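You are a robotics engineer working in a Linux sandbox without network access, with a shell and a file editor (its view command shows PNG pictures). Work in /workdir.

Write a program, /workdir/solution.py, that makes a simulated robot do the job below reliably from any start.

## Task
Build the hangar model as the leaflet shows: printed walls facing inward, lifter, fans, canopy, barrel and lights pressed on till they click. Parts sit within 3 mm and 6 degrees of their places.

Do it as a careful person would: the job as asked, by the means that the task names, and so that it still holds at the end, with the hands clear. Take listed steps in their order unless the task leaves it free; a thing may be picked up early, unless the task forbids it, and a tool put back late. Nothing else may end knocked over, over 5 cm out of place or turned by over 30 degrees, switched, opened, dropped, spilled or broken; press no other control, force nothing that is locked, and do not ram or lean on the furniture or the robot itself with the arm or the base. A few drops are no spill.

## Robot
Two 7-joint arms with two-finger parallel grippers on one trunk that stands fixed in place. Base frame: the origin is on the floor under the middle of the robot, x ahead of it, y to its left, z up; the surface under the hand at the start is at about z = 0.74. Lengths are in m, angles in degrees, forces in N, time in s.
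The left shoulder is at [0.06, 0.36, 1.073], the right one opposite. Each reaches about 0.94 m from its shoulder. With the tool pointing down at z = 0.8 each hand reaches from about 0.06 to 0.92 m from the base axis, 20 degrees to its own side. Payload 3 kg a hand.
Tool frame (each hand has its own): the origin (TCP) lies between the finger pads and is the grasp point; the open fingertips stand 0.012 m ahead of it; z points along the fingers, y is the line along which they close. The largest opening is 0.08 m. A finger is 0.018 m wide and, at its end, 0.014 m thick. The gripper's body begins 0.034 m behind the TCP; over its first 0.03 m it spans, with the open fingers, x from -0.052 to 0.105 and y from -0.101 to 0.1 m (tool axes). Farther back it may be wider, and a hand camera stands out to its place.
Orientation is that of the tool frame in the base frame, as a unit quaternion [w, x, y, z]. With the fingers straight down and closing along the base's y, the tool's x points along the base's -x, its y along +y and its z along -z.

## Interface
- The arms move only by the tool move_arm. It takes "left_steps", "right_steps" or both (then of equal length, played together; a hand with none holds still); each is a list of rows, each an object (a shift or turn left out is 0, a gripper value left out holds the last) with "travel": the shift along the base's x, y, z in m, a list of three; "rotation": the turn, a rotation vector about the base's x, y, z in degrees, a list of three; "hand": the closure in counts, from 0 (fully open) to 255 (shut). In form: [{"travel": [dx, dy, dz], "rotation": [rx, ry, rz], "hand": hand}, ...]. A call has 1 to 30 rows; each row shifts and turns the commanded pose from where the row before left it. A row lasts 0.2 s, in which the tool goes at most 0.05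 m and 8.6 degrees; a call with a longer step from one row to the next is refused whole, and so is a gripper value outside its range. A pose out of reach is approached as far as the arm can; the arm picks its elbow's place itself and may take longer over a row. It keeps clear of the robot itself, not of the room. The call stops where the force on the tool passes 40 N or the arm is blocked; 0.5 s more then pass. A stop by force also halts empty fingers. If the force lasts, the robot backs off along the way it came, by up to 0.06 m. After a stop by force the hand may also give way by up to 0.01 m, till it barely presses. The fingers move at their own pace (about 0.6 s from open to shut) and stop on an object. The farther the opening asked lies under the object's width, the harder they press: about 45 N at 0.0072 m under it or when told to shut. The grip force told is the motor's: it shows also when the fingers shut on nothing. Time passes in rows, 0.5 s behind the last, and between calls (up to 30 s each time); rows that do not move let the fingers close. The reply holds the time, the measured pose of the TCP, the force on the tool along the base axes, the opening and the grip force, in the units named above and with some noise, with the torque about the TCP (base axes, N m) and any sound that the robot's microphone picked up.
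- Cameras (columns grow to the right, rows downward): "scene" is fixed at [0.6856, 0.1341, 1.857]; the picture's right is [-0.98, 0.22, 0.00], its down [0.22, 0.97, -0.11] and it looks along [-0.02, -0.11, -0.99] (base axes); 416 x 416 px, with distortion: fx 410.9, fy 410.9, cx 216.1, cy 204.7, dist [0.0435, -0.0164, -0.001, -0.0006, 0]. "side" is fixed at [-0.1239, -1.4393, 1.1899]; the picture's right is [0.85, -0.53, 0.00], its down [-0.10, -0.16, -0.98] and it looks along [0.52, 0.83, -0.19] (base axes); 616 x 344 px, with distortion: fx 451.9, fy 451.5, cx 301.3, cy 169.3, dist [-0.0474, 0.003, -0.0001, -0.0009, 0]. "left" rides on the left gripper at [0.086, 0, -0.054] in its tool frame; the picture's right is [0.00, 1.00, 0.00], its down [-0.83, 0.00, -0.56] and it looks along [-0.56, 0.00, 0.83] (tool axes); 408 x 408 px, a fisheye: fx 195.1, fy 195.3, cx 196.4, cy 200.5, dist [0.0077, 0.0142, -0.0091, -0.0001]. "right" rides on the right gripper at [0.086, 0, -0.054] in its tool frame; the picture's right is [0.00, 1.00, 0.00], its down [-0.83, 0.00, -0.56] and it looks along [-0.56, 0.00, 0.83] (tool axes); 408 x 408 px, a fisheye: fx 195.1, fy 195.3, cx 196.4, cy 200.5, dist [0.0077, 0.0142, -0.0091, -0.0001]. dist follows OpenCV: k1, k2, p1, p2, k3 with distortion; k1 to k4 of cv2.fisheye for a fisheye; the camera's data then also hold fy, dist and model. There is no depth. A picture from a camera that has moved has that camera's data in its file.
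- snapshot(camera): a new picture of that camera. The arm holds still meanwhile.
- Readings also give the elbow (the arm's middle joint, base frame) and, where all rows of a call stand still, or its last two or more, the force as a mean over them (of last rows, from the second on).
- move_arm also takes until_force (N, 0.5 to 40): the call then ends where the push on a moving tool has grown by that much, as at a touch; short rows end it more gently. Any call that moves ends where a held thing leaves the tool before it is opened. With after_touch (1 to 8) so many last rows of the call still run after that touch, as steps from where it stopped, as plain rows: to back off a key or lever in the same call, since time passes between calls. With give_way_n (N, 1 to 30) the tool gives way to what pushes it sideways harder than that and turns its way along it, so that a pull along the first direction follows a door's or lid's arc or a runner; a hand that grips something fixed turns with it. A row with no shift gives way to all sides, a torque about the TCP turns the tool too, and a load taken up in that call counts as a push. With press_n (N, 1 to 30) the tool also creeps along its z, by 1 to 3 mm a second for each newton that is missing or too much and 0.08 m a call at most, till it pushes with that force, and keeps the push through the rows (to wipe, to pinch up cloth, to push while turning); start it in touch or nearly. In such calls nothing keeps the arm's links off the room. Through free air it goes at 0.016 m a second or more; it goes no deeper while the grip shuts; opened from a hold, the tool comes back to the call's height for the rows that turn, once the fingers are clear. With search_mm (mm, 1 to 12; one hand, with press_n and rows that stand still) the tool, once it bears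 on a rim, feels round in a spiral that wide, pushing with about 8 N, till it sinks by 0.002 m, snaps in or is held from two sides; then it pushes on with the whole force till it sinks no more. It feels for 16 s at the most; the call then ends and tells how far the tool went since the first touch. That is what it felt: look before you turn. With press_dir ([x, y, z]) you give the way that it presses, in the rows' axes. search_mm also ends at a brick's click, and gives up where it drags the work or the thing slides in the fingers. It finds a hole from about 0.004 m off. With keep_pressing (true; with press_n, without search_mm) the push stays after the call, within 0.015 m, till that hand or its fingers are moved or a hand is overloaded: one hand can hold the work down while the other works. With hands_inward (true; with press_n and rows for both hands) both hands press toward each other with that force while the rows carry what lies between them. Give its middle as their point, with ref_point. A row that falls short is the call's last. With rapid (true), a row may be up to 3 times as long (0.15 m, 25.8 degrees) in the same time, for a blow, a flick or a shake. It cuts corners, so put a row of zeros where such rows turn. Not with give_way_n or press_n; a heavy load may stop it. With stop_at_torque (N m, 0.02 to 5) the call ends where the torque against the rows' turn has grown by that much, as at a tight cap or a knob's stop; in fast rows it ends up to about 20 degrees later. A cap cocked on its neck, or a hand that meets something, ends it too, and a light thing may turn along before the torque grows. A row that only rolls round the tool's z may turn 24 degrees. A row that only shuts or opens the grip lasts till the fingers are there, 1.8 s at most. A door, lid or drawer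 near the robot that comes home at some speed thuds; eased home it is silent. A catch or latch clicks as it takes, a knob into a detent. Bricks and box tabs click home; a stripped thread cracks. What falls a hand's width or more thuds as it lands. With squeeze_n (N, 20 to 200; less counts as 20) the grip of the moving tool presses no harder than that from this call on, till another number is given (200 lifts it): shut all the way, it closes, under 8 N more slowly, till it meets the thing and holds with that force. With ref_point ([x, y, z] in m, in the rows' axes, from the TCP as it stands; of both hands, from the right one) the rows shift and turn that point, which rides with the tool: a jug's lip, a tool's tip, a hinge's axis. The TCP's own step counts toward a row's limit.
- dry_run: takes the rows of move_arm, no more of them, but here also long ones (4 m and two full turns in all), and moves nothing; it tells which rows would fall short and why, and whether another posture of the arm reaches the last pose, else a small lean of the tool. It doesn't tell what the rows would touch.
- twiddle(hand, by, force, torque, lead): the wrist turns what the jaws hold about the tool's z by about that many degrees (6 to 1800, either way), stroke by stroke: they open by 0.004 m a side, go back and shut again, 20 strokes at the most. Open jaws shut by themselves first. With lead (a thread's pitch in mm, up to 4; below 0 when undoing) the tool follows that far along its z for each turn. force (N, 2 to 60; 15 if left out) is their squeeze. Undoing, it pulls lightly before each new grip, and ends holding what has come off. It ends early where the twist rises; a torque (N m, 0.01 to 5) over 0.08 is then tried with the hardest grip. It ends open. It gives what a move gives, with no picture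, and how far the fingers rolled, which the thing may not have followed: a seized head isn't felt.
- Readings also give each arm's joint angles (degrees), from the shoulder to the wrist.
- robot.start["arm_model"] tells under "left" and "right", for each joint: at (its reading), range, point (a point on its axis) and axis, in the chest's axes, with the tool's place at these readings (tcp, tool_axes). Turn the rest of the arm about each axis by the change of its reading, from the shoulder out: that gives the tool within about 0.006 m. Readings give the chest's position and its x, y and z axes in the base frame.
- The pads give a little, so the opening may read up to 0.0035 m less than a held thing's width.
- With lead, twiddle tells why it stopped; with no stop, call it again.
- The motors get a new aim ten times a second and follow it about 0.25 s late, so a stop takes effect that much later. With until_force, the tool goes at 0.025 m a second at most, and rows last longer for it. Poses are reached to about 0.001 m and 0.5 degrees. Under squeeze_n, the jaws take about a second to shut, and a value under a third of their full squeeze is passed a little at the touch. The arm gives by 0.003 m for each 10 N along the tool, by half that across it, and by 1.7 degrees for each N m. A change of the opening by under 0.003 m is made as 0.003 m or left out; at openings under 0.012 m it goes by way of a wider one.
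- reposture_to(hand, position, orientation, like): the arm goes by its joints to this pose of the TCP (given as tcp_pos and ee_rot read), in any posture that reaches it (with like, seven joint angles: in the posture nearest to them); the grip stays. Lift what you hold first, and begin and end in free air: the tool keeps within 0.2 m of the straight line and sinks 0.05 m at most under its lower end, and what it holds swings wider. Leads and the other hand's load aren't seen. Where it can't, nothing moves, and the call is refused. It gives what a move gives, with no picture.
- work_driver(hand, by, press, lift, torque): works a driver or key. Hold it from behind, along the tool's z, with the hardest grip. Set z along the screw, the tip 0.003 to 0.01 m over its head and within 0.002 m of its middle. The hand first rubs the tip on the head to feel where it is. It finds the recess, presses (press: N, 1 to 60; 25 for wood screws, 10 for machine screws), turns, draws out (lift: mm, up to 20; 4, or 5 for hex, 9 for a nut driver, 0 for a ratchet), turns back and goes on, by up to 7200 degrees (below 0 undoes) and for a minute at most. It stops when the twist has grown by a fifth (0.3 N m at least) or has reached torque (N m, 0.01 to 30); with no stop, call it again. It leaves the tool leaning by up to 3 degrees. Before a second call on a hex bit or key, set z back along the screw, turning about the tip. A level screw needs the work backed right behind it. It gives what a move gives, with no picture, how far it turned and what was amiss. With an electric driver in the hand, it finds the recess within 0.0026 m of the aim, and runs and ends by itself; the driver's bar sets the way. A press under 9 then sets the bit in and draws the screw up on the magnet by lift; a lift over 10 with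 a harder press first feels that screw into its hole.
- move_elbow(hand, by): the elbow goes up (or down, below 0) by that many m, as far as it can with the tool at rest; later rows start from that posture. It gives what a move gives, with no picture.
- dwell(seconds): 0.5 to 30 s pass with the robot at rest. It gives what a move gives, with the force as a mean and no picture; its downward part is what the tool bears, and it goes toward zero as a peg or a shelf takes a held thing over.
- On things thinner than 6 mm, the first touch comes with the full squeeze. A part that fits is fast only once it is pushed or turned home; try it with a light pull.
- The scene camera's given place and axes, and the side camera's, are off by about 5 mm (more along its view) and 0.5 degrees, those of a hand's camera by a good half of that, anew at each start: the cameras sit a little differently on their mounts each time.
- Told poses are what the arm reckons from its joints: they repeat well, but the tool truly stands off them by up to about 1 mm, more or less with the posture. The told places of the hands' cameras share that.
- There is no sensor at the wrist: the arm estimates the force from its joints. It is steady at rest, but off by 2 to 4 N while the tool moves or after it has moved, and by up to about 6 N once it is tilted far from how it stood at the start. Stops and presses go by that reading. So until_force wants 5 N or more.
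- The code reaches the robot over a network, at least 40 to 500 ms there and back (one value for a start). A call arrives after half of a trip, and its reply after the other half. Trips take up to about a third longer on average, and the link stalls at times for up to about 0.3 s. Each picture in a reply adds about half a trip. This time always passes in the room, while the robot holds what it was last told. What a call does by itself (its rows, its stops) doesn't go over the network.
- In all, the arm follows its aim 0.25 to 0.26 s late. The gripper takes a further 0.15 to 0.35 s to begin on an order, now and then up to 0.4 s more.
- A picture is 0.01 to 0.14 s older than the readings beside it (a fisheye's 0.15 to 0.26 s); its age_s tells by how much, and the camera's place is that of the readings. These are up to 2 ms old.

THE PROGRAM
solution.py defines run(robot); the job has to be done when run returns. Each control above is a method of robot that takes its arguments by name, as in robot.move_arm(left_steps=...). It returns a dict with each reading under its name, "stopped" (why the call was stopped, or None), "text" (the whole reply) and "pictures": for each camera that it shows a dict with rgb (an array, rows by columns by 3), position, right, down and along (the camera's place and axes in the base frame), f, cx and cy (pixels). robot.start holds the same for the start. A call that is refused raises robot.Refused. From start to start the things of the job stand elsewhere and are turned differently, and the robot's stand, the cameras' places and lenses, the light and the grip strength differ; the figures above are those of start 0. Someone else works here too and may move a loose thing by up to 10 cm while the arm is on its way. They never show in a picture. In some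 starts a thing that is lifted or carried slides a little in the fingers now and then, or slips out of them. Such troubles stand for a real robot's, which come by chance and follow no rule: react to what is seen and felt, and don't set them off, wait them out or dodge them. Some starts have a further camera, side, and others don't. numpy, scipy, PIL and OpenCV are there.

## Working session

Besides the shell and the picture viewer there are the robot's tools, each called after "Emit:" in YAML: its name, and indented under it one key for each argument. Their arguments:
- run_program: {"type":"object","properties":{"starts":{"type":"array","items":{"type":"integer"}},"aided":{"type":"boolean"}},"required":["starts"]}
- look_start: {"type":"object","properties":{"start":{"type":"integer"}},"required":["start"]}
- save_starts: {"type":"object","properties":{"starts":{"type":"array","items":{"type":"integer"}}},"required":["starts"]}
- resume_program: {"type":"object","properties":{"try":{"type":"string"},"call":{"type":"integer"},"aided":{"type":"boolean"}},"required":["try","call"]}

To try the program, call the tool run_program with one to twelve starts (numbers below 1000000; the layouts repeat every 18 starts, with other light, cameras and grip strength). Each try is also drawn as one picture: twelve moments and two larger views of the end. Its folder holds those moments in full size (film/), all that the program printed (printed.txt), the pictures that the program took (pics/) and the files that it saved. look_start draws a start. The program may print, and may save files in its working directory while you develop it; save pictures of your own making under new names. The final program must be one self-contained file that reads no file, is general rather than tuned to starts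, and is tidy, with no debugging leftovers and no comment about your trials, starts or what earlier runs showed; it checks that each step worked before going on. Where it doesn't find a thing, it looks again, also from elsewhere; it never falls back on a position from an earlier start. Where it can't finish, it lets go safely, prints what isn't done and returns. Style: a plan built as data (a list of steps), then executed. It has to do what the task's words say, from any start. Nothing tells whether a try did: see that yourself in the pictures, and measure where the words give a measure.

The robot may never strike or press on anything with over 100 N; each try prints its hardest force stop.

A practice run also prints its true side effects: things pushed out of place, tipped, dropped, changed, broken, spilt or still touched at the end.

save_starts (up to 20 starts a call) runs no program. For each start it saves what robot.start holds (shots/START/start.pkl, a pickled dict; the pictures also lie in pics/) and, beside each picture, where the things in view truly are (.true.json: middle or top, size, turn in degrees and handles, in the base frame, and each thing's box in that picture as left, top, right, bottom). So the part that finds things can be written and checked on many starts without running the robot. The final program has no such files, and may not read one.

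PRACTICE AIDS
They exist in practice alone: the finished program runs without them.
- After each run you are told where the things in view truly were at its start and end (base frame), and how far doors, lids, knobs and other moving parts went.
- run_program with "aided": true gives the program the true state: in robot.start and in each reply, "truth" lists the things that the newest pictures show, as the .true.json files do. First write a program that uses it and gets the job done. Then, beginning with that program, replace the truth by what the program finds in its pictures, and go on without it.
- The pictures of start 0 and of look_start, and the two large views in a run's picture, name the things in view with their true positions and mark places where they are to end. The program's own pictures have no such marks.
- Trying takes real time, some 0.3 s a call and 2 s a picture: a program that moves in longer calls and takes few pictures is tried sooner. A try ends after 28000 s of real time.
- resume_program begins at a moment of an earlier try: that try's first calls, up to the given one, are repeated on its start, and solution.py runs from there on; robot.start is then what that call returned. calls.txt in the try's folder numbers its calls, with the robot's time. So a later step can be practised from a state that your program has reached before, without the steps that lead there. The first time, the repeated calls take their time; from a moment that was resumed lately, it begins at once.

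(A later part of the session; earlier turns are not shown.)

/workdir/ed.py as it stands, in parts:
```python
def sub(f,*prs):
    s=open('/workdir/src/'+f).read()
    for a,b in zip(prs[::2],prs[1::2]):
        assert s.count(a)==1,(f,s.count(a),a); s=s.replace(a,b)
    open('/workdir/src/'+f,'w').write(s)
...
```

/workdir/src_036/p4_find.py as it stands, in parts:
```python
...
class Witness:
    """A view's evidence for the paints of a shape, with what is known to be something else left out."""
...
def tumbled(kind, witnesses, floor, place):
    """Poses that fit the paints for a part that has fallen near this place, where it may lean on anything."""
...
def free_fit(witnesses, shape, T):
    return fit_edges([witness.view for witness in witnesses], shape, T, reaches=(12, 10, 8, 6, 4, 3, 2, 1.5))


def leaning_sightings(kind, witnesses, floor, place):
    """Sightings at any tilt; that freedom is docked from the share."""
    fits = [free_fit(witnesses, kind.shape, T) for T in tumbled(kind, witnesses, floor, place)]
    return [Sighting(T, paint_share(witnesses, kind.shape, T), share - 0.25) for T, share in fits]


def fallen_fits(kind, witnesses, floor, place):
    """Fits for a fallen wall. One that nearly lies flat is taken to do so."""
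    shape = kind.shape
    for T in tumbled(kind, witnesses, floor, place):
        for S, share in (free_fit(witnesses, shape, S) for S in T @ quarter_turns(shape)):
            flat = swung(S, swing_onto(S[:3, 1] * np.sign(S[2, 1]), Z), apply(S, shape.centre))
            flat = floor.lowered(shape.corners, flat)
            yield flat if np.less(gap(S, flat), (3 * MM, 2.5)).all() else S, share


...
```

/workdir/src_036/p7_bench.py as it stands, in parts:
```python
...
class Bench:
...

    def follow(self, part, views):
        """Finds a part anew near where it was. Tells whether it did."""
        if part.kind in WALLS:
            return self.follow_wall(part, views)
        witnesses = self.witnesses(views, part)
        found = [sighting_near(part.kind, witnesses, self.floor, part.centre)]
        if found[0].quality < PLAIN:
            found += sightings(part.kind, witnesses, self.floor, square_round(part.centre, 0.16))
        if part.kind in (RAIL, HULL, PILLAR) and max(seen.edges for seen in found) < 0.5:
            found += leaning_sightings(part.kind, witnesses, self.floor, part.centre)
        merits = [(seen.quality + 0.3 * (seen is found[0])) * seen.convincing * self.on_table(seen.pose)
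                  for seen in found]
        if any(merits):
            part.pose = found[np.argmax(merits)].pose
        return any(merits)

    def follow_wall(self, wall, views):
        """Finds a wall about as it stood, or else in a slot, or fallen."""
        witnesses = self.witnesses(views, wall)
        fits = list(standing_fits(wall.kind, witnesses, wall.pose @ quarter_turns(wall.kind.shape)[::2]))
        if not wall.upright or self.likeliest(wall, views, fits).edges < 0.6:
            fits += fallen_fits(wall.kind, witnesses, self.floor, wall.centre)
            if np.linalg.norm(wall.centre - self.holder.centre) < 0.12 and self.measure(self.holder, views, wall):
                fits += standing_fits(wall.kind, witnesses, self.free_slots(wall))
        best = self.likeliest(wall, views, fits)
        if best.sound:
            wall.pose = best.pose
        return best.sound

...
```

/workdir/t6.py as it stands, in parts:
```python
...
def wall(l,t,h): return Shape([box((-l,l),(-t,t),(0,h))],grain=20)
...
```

```bash
cd /workdir; ls v | head -50
```

```text
a.png
b.pkl
b.png
bench0.pkl
bench10.pkl
bench11.pkl
bench13.pkl
bench14.pkl
bench15.pkl
bench2.pkl
bench3.pkl
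bench4.pkl
bench6.pkl
bench8.pkl
bench9.pkl
cal.pkl
cal1.pkl
col.pkl
d13.txt
ih1.pkl
ih2.pkl
n0.txt
n1.txt
o1.txt
o2.txt
s0.png
sc0.png
sc1.png
sc2.png
st1.pkl
st2.pkl
state4_260.pkl
w0.txt
w1.txt
wallcases.pkl
wallcases_old.pkl
want.txt
```

```bash
cd /workdir && cat src/p3_vision.py
```

```text
# ---------------------------------------------------------------- pictures

# Mean and spread of log red/green, log blue/green and log brightness, with the plate's grey as the unit.
PAINTS = {
    "green": ((-0.40, -0.17, -0.30), (0.06, 0.04, 0.45)),
    "wood": ((0.22, -0.33, 0.10), (0.045, 0.06, 0.40)),
    "grey": ((0.00, 0.01, 0.05), (0.035, 0.04, 0.25)),
    "pale": ((0.05, -0.06, 0.10), (0.07, 0.08, 0.40)),
    "plain": ((0.015, -0.015, 0.30), (0.04, 0.04, 0.40)),
    "white": ((0.03, -0.04, 0.58), (0.06, 0.06, 0.25)),
    "dark": ((-0.02, -0.10, -0.90), (0.11, 0.09, 0.35)),
    "iron": ((0.00, -0.07, -0.50), (0.08, 0.09, 0.45)),
    "slate": ((-0.15, 0.09, -0.75), (0.08, 0.08, 0.40)),
    "blue": ((-0.45, 0.40, -0.30), (0.15, 0.11, 0.40)),
    "red": ((0.75, -0.16, -0.30), (0.20, 0.08, 0.45)),
    "orange": ((0.48, -0.60, -0.30), (0.10, 0.18, 0.40)),
    "amber": ((0.36, -0.90, 0.10), (0.08, 0.27, 0.30)),
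    "yellow": ((0.20, -1.10, 0.10), (0.06, 0.20, 0.40)),
    "leaf": ((-0.35, -0.37, -0.70), (0.15, 0.07, 0.35)),
}
GROUNDS, SHADOWY = ("green", "wood", "grey"), ("dark", "iron")
IN_SHADE = {"plain": "pale"}


def told_camera_pose(picture):
    u, _, v = np.linalg.svd(np.array([picture["right"], picture["down"], picture["along"]], float).T)
    return pose(picture["position"], u @ v)


class View:
    """A picture with its camera. Covers are (shape, pose) of what may stand in front of things."""

    def __init__(self, picture, tool, mount, opening=0.08, grey=100.0):
        self.tool, self.pose, self.grey = tool, tool @ mount, grey
        self.evidences = {}
        self.focal = np.array([picture["f"], picture.get("fy", picture["f"])], float)
        self.middle = np.array([picture["cx"], picture["cy"]], float)
        self.lens = np.r_[np.asarray(picture.get("dist", []), float), np.zeros(5)]
        self.fisheye = picture.get("model") == "fisheye"
        self.rgb = cv2.GaussianBlur(np.asarray(picture["rgb"], np.float32), (0, 0), 0.7)
        self.covers = gripper_covers(tool, opening)

    def pixels(self, points):
        """Pixels of points given in the camera's axes."""
        x, y, z = np.moveaxis(points, -1, 0)
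        k = self.lens
        if self.fisheye:
            r = np.hypot(x, y) + 1e-12
            angle = np.minimum(np.arctan2(r, z), 1.5)
            a = angle ** 2
            scale = angle * (1 + a * (k[0] + a * (k[1] + a * (k[2] + a * k[3])))) / r
            u, v = x * scale, y * scale
        else:
            x, y = np.clip(x / np.maximum(z, 1e-6), -1.2, 1.2), np.clip(y / np.maximum(z, 1e-6), -1.2, 1.2)
            a = x * x + y * y
            scale = 1 + a * (k[0] + a * (k[1] + a * k[4]))
            u = x * scale + 2 * k[2] * x * y + k[3] * (a + 2 * x * x)
            v = y * scale + 2 * k[3] * x * y + k[2] * (a + 2 * y * y)
        return np.stack([u, v], -1) * self.focal + self.middle

    def project(self, points):
        return self.pixels(apply(inverse(self.pose), points))

    def framed(self, pixels, border=4):
        size = np.array(self.rgb.shape[1::-1])
        inside = ((pixels > border) & (pixels < size - 1 - border)).all(-1)
        if self.fisheye:
            inside &= np.linalg.norm((pixels - self.middle) / self.focal, axis=-1) < FISHEYE_RIM
        return inside

    def hidden(self, points, shape, T, margin=0.0):
        eye, local = apply(inverse(T), self.pose[:3, 3]), apply(inverse(T), points)
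        near = np.linalg.norm(np.cross(unit(local - eye), shape.centre - eye), axis=1) < shape.radius + margin
        if near.any():
            near[near] = shape.hides(eye, local[near], margin)
        return near

    def uncovered(self, points):
        return ~np.any([self.hidden(points, *cover, COVER_MARGIN) for cover in self.covers], 0)

    def behind(self, covers):
        view = copy.copy(self)
        view.covers = self.covers + covers
        return view

    def colours(self, points):
        pixels = self.project(points)
        return sample(self.rgb, pixels[None])[0][self.framed(pixels) & self.uncovered(points)]

    def mask(self, covers):
        """1 where neither the view's own covers nor these are in the picture."""
        mask = np.uint8(self.framed(np.indices(self.rgb.shape[1::-1]).T)).copy()
        for shape, T in self.covers + covers:
            to_camera = inverse(self.pose) @ T
            for outline in (apply(to_camera, outline) for solid in shape.solids for outline in solid.outlines):
                if outline[:, 2].max() > 0:
                    cv2.fillPoly(mask, [np.int32(np.round(self.pixels(outline)))], 0)
        return np.float32(cv2.erode(mask, np.ones((5, 5))))

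    def evidence(self, paint):
        """A picture of how much each pixel speaks for (1) or against (-1) the paint."""
        if paint not in self.evidences:
            tone = cv2.transform(np.log(self.rgb / np.float32(self.grey) + 0.1),
                                 np.float32([[1, -1, 0], [0, -1, 1], [1 / 3] * 3]))
            alike = "grey" if paint == "iron" else paint
            own = np.max([likeness(tone, name) for name in {paint, IN_SHADE.get(paint, paint)}], 0)
            ground = sum(likeness(tone, other) for other in GROUNDS if other != alike)
            most = 0.3 if paint in SHADOWY else 1
            self.evidences[paint] = np.minimum((own - ground) / (own + ground + 0.03), most)
        return self.evidences[paint]


def likeness(tone, paint):
    mean, spread = np.float32(PAINTS[paint])
    return (1 + (((tone - mean) / spread) ** 2).sum(-1) / 5) ** -4


FISHEYE_RIM = 1.08
COVER_MARGIN = 1.0 * MM


def sample(image, pixels, how=cv2.INTER_LINEAR):
    pixels = np.float32(pixels)
    return cv2.remap(image, pixels[..., 0], pixels[..., 1], how, borderMode=cv2.BORDER_REPLICATE)


@dataclass
class Matches:
    """Edge points of a shape, each with the edge found for it in a picture."""
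    pixels: np.ndarray
    normals: np.ndarray
    slopes: np.ndarray
    offsets: np.ndarray
    weights: np.ndarray
    lengths: np.ndarray
    index: np.ndarray


def match_edges(view, shape, T, reach):
    """Searches across each visible edge of the shape, up to reach pixels to both sides."""
    to_camera = inverse(view.pose) @ T
    eye = inverse(to_camera)[:3, 3]
    sight = unit(eye - shape.edge)
    a, b = (sight * shape.face_a).sum(1), (sight * shape.face_b).sum(1)
    index = np.flatnonzero((a * b < 0) | (shape.sharp & (np.minimum(a, b) > 0.15)))
    index = index[view.framed(view.pixels(apply(to_camera, shape.edge[index])))]
    index = index[~shape.hides(eye, shape.edge[index], -0.05 * MM)]
    index = index[view.uncovered(apply(T, shape.edge[index]))]
    if len(index) < 4:
        return None
    points = shape.edge[index]
    pixels = view.pixels(apply(to_camera, points))
    rates = (view.pixels(apply(to_camera, points[:, None] + 1e-5 * np.eye(3))) - pixels[:, None]) / 1e-5
    run = np.einsum("nk,nkj->nj", shape.step[index], rates)
    tangents = unit(run)
    normals = np.c_[tangents[:, 1], -tangents[:, 0]]
    slope = np.einsum("nkj,nj->nk", rates, normals)

    count = int(np.ceil(2 * reach)) + 1
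    steps = np.arange(-count - 4, count + 5) / 2
    line = pixels[:, None] + steps[:, None] * normals[:, None]
    colours = sum(sample(view.rgb, line + k * tangents[:, None], cv2.INTER_CUBIC) for k in (-1, 0, 1)) / 3
    level = np.abs(colours).mean(1, keepdims=True) + 1
    colours = colours ** 2 / (2 * level)  # In linear light a blurred edge is steepest at its true place.
    rise = colours[:, 6:-2] - colours[:, 2:-6]
    ridge = 2 * colours[:, 4:-4] - colours[:, 8:] - colours[:, :-8]
    tint = shape.tint[index]
    strength = np.einsum("nsc,nc->ns", np.where(shape.stroke[index, None, None], ridge, rise), tint)
    hue = rise - unit(colours[:, 4:-4]) * (rise * unit(colours[:, 4:-4])).sum(2, keepdims=True)
    plain = np.sqrt((rise ** 2).sum(2) + HUE_WEIGHT * (hue ** 2).sum(2))
    strength = np.where(tint.any(1)[:, None], strength, plain)

    before, here, after = strength[:, :-2], strength[:, 1:-1], strength[:, 2:]
    places = steps[5:-5] + 0.25 * (after - before) / np.maximum(2 * here - before - after, 1e-6)
    faint = 4 + 0.045 * np.linalg.norm(level, axis=2)
    merit = np.where((here >= before) & (here > after) & (here > 3), here ** 2 / (here ** 2 + faint ** 2), 0)
    best = (merit * np.exp(-0.5 * (steps[5:-5] / reach) ** 2)).argmax(1)
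    rows = np.arange(len(index))
    found = merit[rows, best]
    return Matches(pixels, normals, np.c_[slope, np.cross(points, slope)], np.where(found > 0, places[rows, best], 0),
                   found, np.minimum(np.linalg.norm(run, axis=1), 4.0), index)


HUE_WEIGHT = 4.0


def fit_edges(views, shape, T, prior=None, reaches=(4, 3, 2, 1.5, 1.5)):
    """Refines a pose on the edges in the views. Gives it with the share of the edges that agree.

    A prior maps a pose to residuals, in standard deviations."""
    share = 0.0
    for reach in reaches:
        found = [m for m in (match_edges(view, shape, T, reach) for view in views) if m]
        if not found:
            return T, 0.0
        slopes, offsets, weights, lengths = (np.concatenate([getattr(m, name) for m in found])
                                             for name in ("slopes", "offsets", "weights", "lengths"))
        stiffness, pull = np.diag([1 / 0.01 ** 2] * 3 + [1 / 0.2 ** 2] * 3), np.zeros(6)
        if prior:
            now = prior(T)
            rates = np.array([prior(nudged(T, 1e-5 * e)) - now for e in np.eye(6)]).T / 1e-5
            stiffness, pull = stiffness + rates.T @ rates, -rates.T @ now
        twist = np.zeros(6)
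        for width in (reach, reach / 2, reach / 3, reach / 3):
            w = weights * lengths / (1 + ((offsets - slopes @ twist) / width) ** 2) ** 2
            twist = np.linalg.solve(stiffness + slopes.T @ (slopes * w[:, None]), pull + slopes.T @ (w * offsets))
        T = nudged(T, twist)
        share = (lengths * weights * np.exp(-0.5 * ((offsets - slopes @ twist) / 0.7) ** 2)).sum() / lengths.sum()
    return T, share


def print_score(views, shape, T):
    """The length of the shape's print that the views bear out, less a share of what they ought to show."""
    found = filter(None, (match_edges(view, shape, T, 1.5) for view in views))
    return sum((m.lengths * (m.weights * np.exp(-0.5 * m.offsets ** 2) - 0.3))[shape.tint[m.index].any(1)].sum()
               for m in found)


def crosswise_support(view, shape, T):
    """The length of the edges that agree, and of all. Those across the picture count most: a slide moves them."""
    m = match_edges(view, shape, T, 1.5)
    if not m:
        return 0.0, 0.0
    lengths = m.lengths * (0.25 + m.normals[:, 1] ** 2)
    return (lengths * m.weights * np.exp(-m.offsets ** 2)).sum(), lengths.sum()
```

```bash
cd /workdir && cat t74.py | head -30; python3 t74.py 25 2>&1 | tail -40 | cut -c1-200
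```

```text
# list real slip-outs in all logs
import glob,re,sys
for d in sorted(glob.glob('/workdir/runs/0*_start*')):
    if int(d.split('/')[-1][:3])<int(sys.argv[1]): continue
    try: L=open(d+'/log.txt').read().split('\n')
    except: continue
    step=''; ctx=''; base=None
    for i,l in enumerate(L):
        m=re.search(r'STEP \d+ (\w+)',l)
        if m: step=m[1]
        m=re.match(r'#\d+ +(pick|fit|set_down|insert|slide_in) ',l)
        if m and 'measure' not in l: ctx=m[1]
        m=re.search(r'measure base \(([\d.]+) ([-\d.]+)',l) or re.search(r' base\(([\d.]+) ([-\d.]+)',l) 
        if m: base=(float(m[1]),float(m[2]))
        if 'left the tool' in l and ' . ' in l:
            m=re.search(r'move (\d+) \[([^\]]*)\].*-> \[([^\]]*)\].*row (\d+)',l)
            if not m: continue
            p=[float(x) for x in m[3].split()]
            print(d.split('/')[-1],step,ctx,'row %s/%s'%(m[4],m[1]),[round(float(x)) for x in m[2].split()],'rel',[round(p[0]-base[0]),round(p[1]-base[1])] if base else '', 'z',round(p[2]))
029_start77 pillar set_down row 13/30 [-91, -325, 116] rel [-178, 218] z 900
029_start77 pipe pick row 4/8 [-11, -31, 87] rel [78, 276] z 929
030_start61 pillar pick row 5/6 [0, 0, 25] rel [-132, 221] z 841
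030_start61 door set_down row 25/30 [-26, -20, 42] rel [-281, 16] z 895
030_start61 door set_down row 17/20 [-18, 20, 25] rel [-272, 87] z 804
030_start61 door insert row 16/21 [343, -123, 105] rel [20, -31] z 933
030_start61 door set_down row 10/30 [0, -12, 56] rel [-174, -234] z 835
030_start61 window pick row 5/6 [0, 0, 25] rel [-218, 268] z 778
030_start64 pillar pick row 6/6 [0, 0, 25] rel  z 841
030_start64 pipe insert row 13/20 [299, -81, 103] rel [-73, 118] z 930
030_start77 door set_down row 5/30 [39, 164, 35] rel [-261, -75] z 843
030_start77 door set_down row 7/30 [11, -143, 53] rel [-264, -119] z 890
030_start77 pipe set_down row 5/26 [9, 11, 25] rel [-262, 138] z 809
031_start83 pillar set_down row 8/30 [-378, -232, 22] rel [116, 260] z 857
031_start83 pillar set_down row 25/30 [-383, -181, 92] rel [-178, 249] z 883
031_start83 pillar set_down row 24/30 [-147, -114, 50] rel [-264, 138] z 897
031_start83 door insert row 3/18 [77, -322, 87] rel [-16, 275] z 908
032_start97 door insert row 24/30 [139, -76, -227] rel [-36, 293] z 960
032_start97 door pick row 6/6 [0, 0, 25] rel [-281, 190] z 778
032_start97 door set_down row 30/30 [-280, -86, -97] rel [-285, 186] z 785
032_start97 door set_down row 30/30 [-279, -90, -97] rel [-284, 184] z 776
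033_start101 fan insert row 9/30 [98, 385, 26] rel [-58, -302] z 855
033_start101 pipe set_down row 4/20 [-194, -42, -24] rel [-104, 154] z 851
033_start101 pipe set_down row 20/28 [-73, 359, -330] rel [-217, 38] z 886
033_start101 pipe set_down row 5/30 [40, 16, 54] rel [-330, 25] z 889
033_start101 pipe set_down row 18/30 [-15, 76, 69] rel [-269, 36] z 892
033_start101 pipe set_down row 14/30 [-300, -265, -26] rel [-157, 153] z 920
033_start102 door slide_in row 8/8 [3, 1, -6] rel [0, 276] z 838
033_start104 pillar insert row 8/22 [345, -335, 113] rel [-192, 148] z 937
033_start97 door insert row 8/18 [76, -322, 88] rel [12, 159] z 931
033_start97 door insert row 24/30 [-24, 131, 313] rel [-132, 298] z 1051
033_start97 door set_down row 6/17 [-37, -40, -14] rel [-74, 218] z 858
033_start97 door insert row 7/30 [262, 153, 100] rel [-251, 128] z 908
034_start108 lifter insert row 16/29 [84, 145, 40] rel [-56, -92] z 856
034_start114 lifter insert row 5/13 [131, 61, 41] rel [-121, -82] z 863
035_start118 pillar slide_in row 16/27 [0, 0, -99] rel [61, -94] z 867
035_start118 light set_down row 8/30 [-124, 144, 87] rel [58, -398] z 872
035_start121 pillar set_down row 28/30 [7, -21, 115] rel [-189, 182] z 898
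036_start122 pillar pick row 6/6 [0, 0, 25] rel [51, 373] z 840
036_start126 pillar pick row 6/6 [0, 0, 25] rel [-150, 289] z 840
```

```bash
cd /workdir && cat src/p6_plan.py
```

```text
# ---------------------------------------------------------------- room for the hand

TABLE_HALF_WIDTH, TABLE_BEHIND, TABLE_IN_FRONT = 0.62, 0.37, 0.42


class Relief:
    """The height of everything on the table. Beyond the table's sides and back, nothing may go."""
    CELL = 1.5 * MM

    def __init__(self, middle, things):
        self.origin, self.front = middle[:2] - (0.55, TABLE_HALF_WIDTH), middle[0] - TABLE_IN_FRONT + 0.04
        self.grid = ground_grid((self.origin[0], middle[0] + TABLE_BEHIND),
                                (self.origin[1], middle[1] + TABLE_HALF_WIDTH), 0, self.CELL)
        heights = np.full(self.grid.shape[:2], TABLE_Z, np.float32)
        heights[-1] = heights[:, 0] = heights[:, -1] = 2
        for thing in things:
            for solid in thing.kind.shape.solids:
                i, j = self.cells(apply(thing.pose, solid.corners))
                patch = np.s_[max(i.min() - 1, 0):i.max() + 2, max(j.min() - 1, 0):j.max() + 2]
                normals = solid.normals @ thing.pose[:3, :3].T
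                rise = np.where(np.abs(normals[:, 2]) < 1e-6, 1e-6, normals[:, 2])
                offsets = solid.offsets + self.CELL / 2 * np.linalg.norm(normals[:, :2], axis=1)
                cuts = (offsets - (self.grid[patch] - thing.pose[:3, 3]) @ normals.T) / rise
                top, bottom = cuts[..., rise > 0].min(-1), cuts[..., rise < 0].max(-1)
                heights[patch] = np.maximum(heights[patch], np.where(top > bottom, top, 0))
        self.maps = {0: heights}

    def cells(self, points):
        index = np.int32((points[..., :2] - self.origin) / self.CELL + 0.5)
        return tuple(np.clip(index[..., k], 0, self.grid.shape[k] - 1) for k in (0, 1))

    def clearance(self, points, margin):
        """How high the lowest of the points stands over all that is within the margin (mm) of it sideways."""
        if margin not in self.maps:
            size = 2 * round(margin * MM / self.CELL) + 1
            self.maps[margin] = cv2.dilate(self.maps[0], cv2.getStructuringElement(cv2.MORPH_ELLIPSE, (size, size)))
        return (points[..., 2] - self.maps[margin][self.cells(points)]).min(-1)

    def crowding(self, tool, hold):
        """A cost for how little room the hand has here, and how far the fingers may open."""
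        body = apply(tool, BODY_POINTS)
        if self.clearance(body, 3) < 3 * MM or self.clearance(body, 21) < -0.2:
            return np.inf, None
        cost = 1.5 * (self.clearance(body, 7) < 5 * MM) + 0.4 * (self.clearance(body, 15) < 10 * MM)
        cost += 0.6 * (self.clearance(apply(tool, SIGHT_LINE), 1.5) < 0)
        options = [(np.inf, None)]
        for opening in hold.openings:
            fingers, extra = apply(tool, finger_points(hold.width, opening)), 0.5 * (opening < hold.width + 10 * MM)
            free = self.clearance(fingers, 1.5)
            if free > 0.8 * MM:
                extra += 0.3 * (free < 2 * MM) + (self.clearance(fingers, 4.5) < 0.8 * MM)
                options.append((cost + extra, opening))
        return min(options, key=lambda option: option[0])


# ---------------------------------------------------------------- choosing grasps

@dataclass(eq=False)
class Hold:
    """A way to hold a kind of part: the part's pose in the tool's axes. In a low one the fingertips skim the ground."""
    grasp: np.ndarray
    width: float
    openings: list
    cost: float
    low: bool = False


def pinches(shape):
    """A lying wall is taken between its top and bottom edges, with the very ends of the fingers."""
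    for face, yaw, x, pitch in itertools.product((90, -90), (0, 180), (0, 20, -20), (15, 0, -15, -40, -45, -49)):
        tool = pose(shape.centre) @ turn(X, face) @ turn(Z, yaw) @ fingertips_at((X * x + Z / 2) * MM, 0, pitch)
        yield Hold(inverse(tool), 2 * shape.centre[2], [FULL_OPENING], abs(x) / 60, True)


@cache
def holds_for(kind):
    holds = list(pinches(kind.shape)) if kind in WALLS else []
    for grip, sign, angle, back in itertools.product(kind.grips, (1, -1), range(0, 360, 10), (0, 2.5, 5, 7, 9)):
        y, z = sign * grip.axis, -X if grip.axis[2] else -Z
        tool = pose(np.array(grip.point) * MM, np.c_[np.cross(y, z), y, z]) @ turn(Y, angle)
        tool = tool @ pose(-Z * (PAD_CENTRE + back * MM))
        if (len(kind.ups) == 1 or grip.axis[2]) and abs(wrapped(angle)) > 30:
            continue
        openings = [opening for opening in np.minimum((grip.width + np.array([16, 8])) * MM, FULL_OPENING)
                    if kind.shape.distance(apply(tool, finger_points(opening))).min() > 2.5 * MM]
        points = apply(tool, np.vstack([BODY_POINTS, finger_points((grip.width + 4) * MM)]))
        points = points[np.linalg.norm(points - kind.shape.centre, axis=1) < kind.shape.radius + 5 * MM]
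        if openings and (kind.shape.distance(points) > 1 * MM).all():
            holds.append(Hold(inverse(tool), grip.width * MM, openings, grip.cost + 0.006 * back ** 2))
    return holds


@dataclass
class Stance:
    """An arm at a part: the part's pose as the hold counts it, and how far the fingers open there."""
    cost: float
    arm: Arm = None
    hold: Hold = None
    part: np.ndarray = None
    opening: float = None

    @property
    def tool(self):
        return self.part @ inverse(self.hold.grasp)


NO_STANCE = Stance(np.inf)


@dataclass
class Transfer:
    """One carry of a part. The cost counts the carries that have to follow it, too."""
    cost: float
    pick: Stance = None
    place: Stance = None
    final: bool = False


NO_TRANSFER = Transfer(np.inf)


def cheapest(options, otherwise):
    return min(options, key=lambda option: option.cost, default=otherwise)


class Planner:
    """Finds how to bring a part to its goal, setting it down on the way to take it anew where needed.

    The goal is a place in the model, or else several stopping places, where the tool may lean more.
    Doubts are extra costs for stances that have failed, each as (arm, tool pose, cost)."""

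    def __init__(self, arms, relief, floor, kind, goal, doubts):
        self.arms, self.relief, self.floor, self.kind, self.doubts = arms, relief, floor, kind, doubts
        self.goals, self.most_lean = goal @ kind.symmetries[:kind.fold], 31 if goal.ndim == 2 else MOST_LEAN
        self.holds = holds_for(kind)
        self.tools = np.array([inverse(hold.grasp) for hold in self.holds])
        self.finals, self.known = {}, {}

    def doubt(self, arm, tool):
        return sum(cost for other, T, cost in self.doubts if arm is other and np.less(gap(tool, T), (0.02, 15)).all())

    def stance(self, arm, hold, parts):
        """The best of these equal poses of the part to hold it at."""
        tools, best = parts @ inverse(hold.grasp), NO_STANCE
        strains = arm.strain(tools) + 3 * np.abs(tools[:, 2, 1])
        for k in np.argsort(strains):
            if strains[k] >= best.cost or abs(tools[k, 2, 1]) > 0.6:
                break
            if self.relief.clearance(arm.joint_points(tools[k]), 15) < 5 * MM:
                continue
            crowding, opening = self.relief.crowding(tools[k], hold)
            cost = strains[k] + crowding + self.doubt(arm, tools[k])
            if cost < best.cost and arm.at_ease(tools[k]):
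                best = Stance(cost, arm, hold, parts[k], opening)
        return best

    def candidates(self, T):
        """The equal poses of a part at rest, and the holds that come at it from above, the most upright first."""
        if self.kind.fold == ROUND and abs(T[2, 2]) < 0.99:
            T = T @ turn(Z, heading(T[2]))
        parts = T @ self.kind.symmetries
        rising = np.einsum("pi,hij->phj", parts[:, 2, :3], self.tools[:, :3, :3])
        downward = np.where(np.abs(rising[..., 1]) < (0.1 if self.kind.fold == ROUND else 0.6), -rising[..., 2], 0)
        downward = downward.max(0)
        return parts, [self.holds[k] for k in np.argsort(-downward, kind="stable") if downward[k] > 0.55]

    def direct(self, T):
        parts, holds = self.candidates(T)
        best = NO_TRANSFER
        for hold, arm in itertools.product(holds, self.arms):
            lean = np.degrees(np.arccos(np.clip(-self.goals[:, 2, :3] @ hold.grasp[2, :3], -1, 1).max()))
            if lean > self.most_lean or hold.cost + lean / 15 + 1 > best.cost:
                continue
            if (arm, hold) not in self.finals:
                self.finals[arm, hold] = self.stance(arm, hold, self.goals)
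            place = self.finals[arm, hold]
            cost = hold.cost + lean / 15 + place.cost
            if cost + 0.4 < best.cost:
                pick = self.stance(arm, hold, parts)
                best = cheapest([best, Transfer(cost + pick.cost, pick, place, True)], None)
        return best

    def ways_down(self, hold):
        """For each side that the part can be set down on from this hold: a cost, its pose at release and at rest."""
        shape, ways = self.kind.shape, {}
        hand = apply(inverse(hold.grasp), np.vstack([HAND.corners, WRIST.corners]))
        fingers = apply(inverse(hold.grasp), finger_points(hold.width))
        closing, outward = hold.grasp[1, :3], -hold.grasp[2, :3]
        for name, up in enumerate((Z, X, -X, Y, -Y)[:1 if len(self.kind.ups) == 1 else 5]):
            if abs(up @ closing) > 0.1 or up @ outward < 0.3:
                continue
            rest = swung(pose(-shape.centre), swing_onto(up, Z), np.zeros(3))
            for tilt in [0] if self.kind in WALLS else (0, 10) if self.kind is PILLAR else (0, 10, 20):
                T = swung(rest, np.radians(tilt) * unit(swing_onto(rest[:3, :3] @ outward, Z)), np.zeros(3))
                lows = [apply(T, points)[:, 2].min() for points in (shape.corners, fingers, hand)]
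                drop = max(0.5 * MM, lows[0] - lows[1] + 1.2 * MM, lows[0] - lows[2] + 5.2 * MM)
                lean = np.degrees(np.arccos(min(1, T[2, :3] @ outward)))
                cost = tilt / 15 + drop / (4 * MM) + lean / 40
                if drop < 4 * MM and lean < 52 and cost < ways.get(name, [np.inf])[0]:
                    ways[name] = cost, shifted(T, Z * (drop - lows[0])), rest
        return ways

    def spots(self, near):
        """Free places to set the part down on, with room round them."""
        places, spots = self.relief.grid[150:-130:14, 100:-100:14].reshape(-1, 3).copy(), []
        places[:, 2] = self.floor.height(places)
        disc = np.vstack([circle(r, 0) for r in np.arange(2, min(self.kind.shape.radius / MM + 12, 80), 8)]) * MM
        places = places[self.vacant(places[:, None] + disc)]
        costs = np.linalg.norm(places - near, axis=1) + np.linalg.norm(places - self.goals[0, :3, 3], axis=1)
        for radius in (50, 80, 110):
            costs += np.minimum(-self.relief.clearance(places[:, None] + circle(radius, 0) * MM, 15), 0.03) * 5
        for k in np.argsort(costs):
            if len(spots) < 8 and all(np.linalg.norm(places[k] - spot) > 0.1 for spot in spots):
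                spots.append(places[k])
        return spots

    def vacant(self, points):
        """Whether a patch of bare table or bare mat lies under the points."""
        floor = self.floor.height(points)
        flat = np.concatenate([points[..., :2], floor[..., None]], -1)
        return ((np.ptp(floor, axis=-1) == 0) & (floor.max(-1) < PLATE_Z - 5 * MM)
                & (self.relief.clearance(flat, 7) > -MM) & (points[..., 0].min(-1) > self.relief.front))

    def by_stages(self, T, stages, spots, onward):
        """The best first carry of a way that sets the part down so many times, then goes on as onward says."""
        if not stages:
            return onward(T)
        (parts, holds), options, best = self.candidates(T), {}, NO_TRANSFER
        for hold, arm in itertools.product(holds, self.arms):
            if hold not in self.known:
                self.known[hold] = self.ways_down(hold)
            for name, (cost, release, rest) in self.known[hold].items():
                if hold.cost + cost + 0.4 < options.get((arm, name), [np.inf])[0]:
                    pick = self.stance(arm, hold, parts)
                    if hold.cost + cost + pick.cost < options.get((arm, name), [np.inf])[0]:
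                        options[arm, name] = hold.cost + cost + pick.cost, name, pick, release, rest
        for cost, name, pick, release, rest in options.values():
            for (k, spot), yaw in itertools.product(enumerate(spots), range(0, 360, 45)):
                frame = pose(spot) @ turn(Z, yaw)
                if cost + 0.1 * k + 1.4 > best.cost or not self.vacant(apply(frame @ rest, self.kind.shape.skin)):
                    continue
                place = self.stance(pick.arm, pick.hold, (frame @ release)[None])
                if cost + place.cost + 0.1 * k + 1 < best.cost:
                    key = stages, name, k, yaw % (360 // self.kind.fold) if name == 0 else yaw
                        lying = self.floor.lowered(self.kind.shape.corners, frame @ rest)
                        self.known[key] = self.by_stages(lying, stages - 1, spots, onward).cost
                    best = cheapest([best, Transfer(cost + place.cost + 0.1 * k + self.known[key], pick, place)], None)
        return best

    def next_transfer(self, T):
        """A wall topples easily, so it is set down on the way only where it has to be."""
        best = self.direct(T)
        if best.cost == np.inf or (best.cost > EASY_COST and self.kind not in WALLS):
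            spots = self.spots(T[:3, 3])
            best = cheapest([best, self.by_stages(T, 1, spots, self.direct)], None)
            if best.cost == np.inf:
                best = self.by_stages(T, 2, spots[:4], self.direct)
        return best

    def aside(self, T):
        """A carry that only takes the part out of the way."""
        spots = [spot for spot in self.spots(T[:3, 3]) if np.linalg.norm(spot - T[:3, 3]) > 0.15]
        return self.by_stages(T, 1, spots, lambda _: Transfer(1))

    def push(self, point):
        """A stance with the shut fingertips on the point."""
        hold = Hold(inverse(fingertips_at(np.zeros(3))), 0, [0], 0)
        turns = np.array([pose(point) @ turn(Z, yaw) for yaw in range(0, 360, 10)])
        return cheapest([self.stance(arm, hold, turns) for arm in self.arms], None)

    def hemmed_in(self, T, spots):
        """A cost for how hard the part is to grip there, how much stands round it and how far the open is."""
        (parts, holds), centre, grip = self.candidates(T), apply(T, self.kind.shape.centre), 10
        for hold, arm in itertools.product(holds, self.arms):
            if grip > 2:
                grip = min(grip, hold.cost + self.stance(arm, hold, parts).cost)
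        around = np.vstack([circle(radius, 12) for radius in (30, 50, 70, 90)]) * MM + centre
        far = min([np.linalg.norm(centre - spot) for spot in spots], default=0)
        return grip + 10 * np.mean(self.relief.clearance(around[:, None], 7) < 0) + 15 * far

    def drag(self, T):
        """For a part with no room to be gripped: a stroke toward the open, with the fingertips on it or behind it."""
        skin, best = apply(T, self.kind.shape.skin), NO_TRANSFER
        middle, top = skin.mean(0), skin[skin[:, 2] > skin[:, 2].max() - MM]
        long = np.linalg.svd(top - top.mean(0), full_matrices=False)[2][0]
        on_top = [(abs(k), top.mean(0) + long * np.ptp(top @ long) * k) for k in (0, -0.35, 0.35)]
        core, spots = skin - unit(skin - middle) * (3 * MM, 3 * MM, 0), self.spots(middle)[:2]
        for angle, length in itertools.product(range(0, 360, 15), (0.06, 0.11)):
            ahead, across = turn(Z, angle)[:3, :2].T
            way, strip = ahead * length, skin[np.abs((skin - middle) @ across) < 0.015]
            snagged = np.mean(self.relief.clearance(core[:, None] + np.linspace(0.1 * way, 1.1 * way, 11), 0) < -2 * MM)
            if snagged > 0.1:
                continue
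            cost = 50 * snagged + 10 * length + self.hemmed_in(shifted(T, way), spots)
            behind = middle + ahead * (((strip - middle) @ ahead).min() - 0.02)
            behind[2] += 3 * MM - self.relief.clearance(np.linspace(behind, behind + way, 12), 15)
            points = on_top * (self.kind not in WALLS) + [(3, behind)] * int(behind[2] < strip[:, 2].max() + MM)
            for extra, point in points:
                start = self.stroke(point, way, point is behind) if cost + extra + 0.5 < best.cost else NO_STANCE
                if cost + extra + start.cost < best.cost:
                    best = Transfer(cost + extra + start.cost, start, replace(start, part=shifted(start.part, way)))
        return best

    def stroke(self, point, way, low):
        """A stance with the shut fingertips at the point, from which the hand has room to go that way."""
        best, hand = NO_STANCE, np.vstack([BODY_POINTS, finger_points(0)])
        tried = sum(gap(fingertips_at(point), T)[0] < 0.015 for _, T, _ in self.doubts)
        for pitch, yaw, arm in itertools.product((0, 15, -15, -30), range(0, 360, 15), self.arms):
            tools = np.array([fingertips_at(point + way * share, yaw, pitch) for share in np.linspace(0, 1, 12)])
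            cost = arm.strain(tools).max() + self.doubt(arm, tools[0]) + 4 * tried
            if (cost < best.cost and self.relief.clearance(apply(tools, hand), 3).min() > 2.5 * MM
                    and arm.at_ease(tools[0]) and arm.at_ease(tools[-1])):
                best = Stance(cost, arm, Hold(np.eye(4), 0, [0], 0, low), tools[0], 0)
        return best


EASY_COST = 4.5
```

```bash
cd /workdir && grep -n "RAIL" src/p2_models.py; sed -n '/^def rail/,/^$/p' src/p2_models.py; cat bo.py; cat t60.py
```

```text
141:RAIL = Kind("rail", rail_shape(), [Grip((x, 47.5, 5), 22, cost=abs(x + 30) / 60) for x in (-30, -65, 30, 65)]
def rail_shape():
    solids = [box((-106, 106), (36.5, 58.5), (0, 10), "yellow"), box((-106, -84), (-58.5, 36.5), (0, 10), "yellow")]
    return Shape(solids, [Mark(circle(3, 10, (x, y - 12.5), 12), DARKER) for x, y in POSTS], spacing=2, grain=5)

def bench_of(v):
    b=Bench([T for k,T,_ in v.things if k is BASE][0])
    for k,T,bu in v.things:
        t=Thing(k,T.copy(),bu)
        if k is MAT: b.mat=t
        elif k is LEAFLET: b.leaflet=t
        elif k is HOLDER: b.holder=t
        elif k is not BASE: b.parts.append(t)
    return b
# offline wall recovery plan from RUN/pickle
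exec(open('t66.py').read().split("V=Views")[0]); import time
def recover(B,w,n=6):
    b=B.bench; B.doubts=[]
    for a in B.arms: a.load=None
    for _ in range(n):
        t0=time.time(); goal=b.base.pose@[s for s in PLAN if s.kind is w.kind][0].place; what='fit  '
        if not w.upright:
            goal,sides=b.slot_poses(w,[0]),b.slot_poses(w,[1,3]); what='slot '
            if abs(w.pose[2,1])>0.6 and B.planner(w,sides).next_transfer(w.pose).cost<np.inf: goal=sides; what='side '
        pl=B.planner(w,goal); t=pl.next_transfer(w.pose)
        if not t.pick: t=pl.drag(w.pose); what='drag '
        print('  ',P(w.pose),what,Tr(t),'%.0fs'%(time.time()-t0),flush=True)
        if not t.pick or (t.final and what=='fit  '): break
        w.pose=t.place.part if t.final else b.floor.lowered(w.kind.shape.corners,t.place.part if what!='drag ' else shifted(w.pose,(t.place.part-t.pick.part)[:3,3]))
if __name__=='__main__':
    B=load(rundir(sys.argv[1])+'/'+sys.argv[2]); recover(B,B.bench.loose(KINDS[sys.argv[3]+' wall'])[0])
```

```bash
cd /workdir && cat > e1.py <<'EOF'
from ed import *
sub('p4_find.py','''def leaning_sightings(kind, witnesses, floor, place):
    """Sightings at any tilt; that freedom is docked from the share."""
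    fits = [free_fit(witnesses, kind.shape, T) for T in tumbled(kind, witnesses, floor, place)]
''','''def leaning_sightings(kind, witnesses, poses):
    """Sightings at any tilt; that freedom is docked from the share."""
    fits = [free_fit(witnesses, kind.shape, T) for T in poses]
''','''def fallen_fits(kind, witnesses, floor, place):''','''def fallen_fits(kind, witnesses, floor, poses):''','''    for T in tumbled(kind, witnesses, floor, place):
        for S, share in''','''    for T in poses:
        for S, share in''')
sub('p7_bench.py','''leaning_sightings(part.kind, witnesses, self.floor, part.centre)''','''leaning_sightings(part.kind, witnesses, self.fallen_poses(part, views))''',
'''fallen_fits(wall.kind, witnesses, self.floor, wall.centre)''','''fallen_fits(wall.kind, witnesses, self.floor, self.fallen_poses(wall, views))''',
'''    def follow(self, part, views):
''','''    def fallen_poses(self, part, views):
        """Rough poses for a part that may have fallen behind other things, or on top of them."""
        for witnesses in (self.witnesses(views, part), [Witness(view, [self.leaflet.cover]) for view in views]):
            yield from tumbled(part.kind, witnesses, self.floor, part.centre)

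    def follow(self, part, views):
''')
EOF
python3 e1.py && ./build.sh && (python3 t77.py '035_start119' rail 842 8 & python3 t77.py '035_start12[01]' rail 757 8; wait)
```

```text
035_start119 8 v219 ok FREE 1mm t36/37 e0.82 16s | v250 ok FREE 0mm t37/37 e0.90 13s | v281 ok FREE 1mm t37/37 e0.91 15s | v284 ok FREE 1mm t37/37 e0.80 15s | v288 ok FREE 1mm t37/37 e0.85 18s | v292 ok FREE 1mm t37/37 e0.84 20s | v297 ok FREE 1mm t37/37 e0.85 21s | v301 ok FREE 0mm t37/37 e0.85 16s
035_start120 8 v208 ok FREE 1mm t61/61 e0.74 21s | v280 ok FREE 0mm t61/61 e0.75 10s | v283 ok 27mm t0/61 e0.49 7s | v286 ok FREE 1mm t61/61 e0.78 17s | v290 ok FREE 1mm t60/61 e0.79 9s | v336 ok FREE 1mm t61/61 e0.82 9s | v339 ok FREE 0mm t61/61 e0.75 11s | v342 ok FREE 1mm t61/61 e0.73 9s
035_start121 8 v258 ok FREE 1mm t70/69 e0.80 20s | v261 ok FREE 1mm t70/69 e0.78 22s | v264 ok FREE 1mm t70/69 e0.81 20s | v282 ok FREE 1mm t70/69 e0.78 21s | v286 ok FREE 1mm t70/69 e0.78 20s | v289 ok FREE 1mm t69/69 e0.80 13s | v292 NO 183mm t2/69 7s
```

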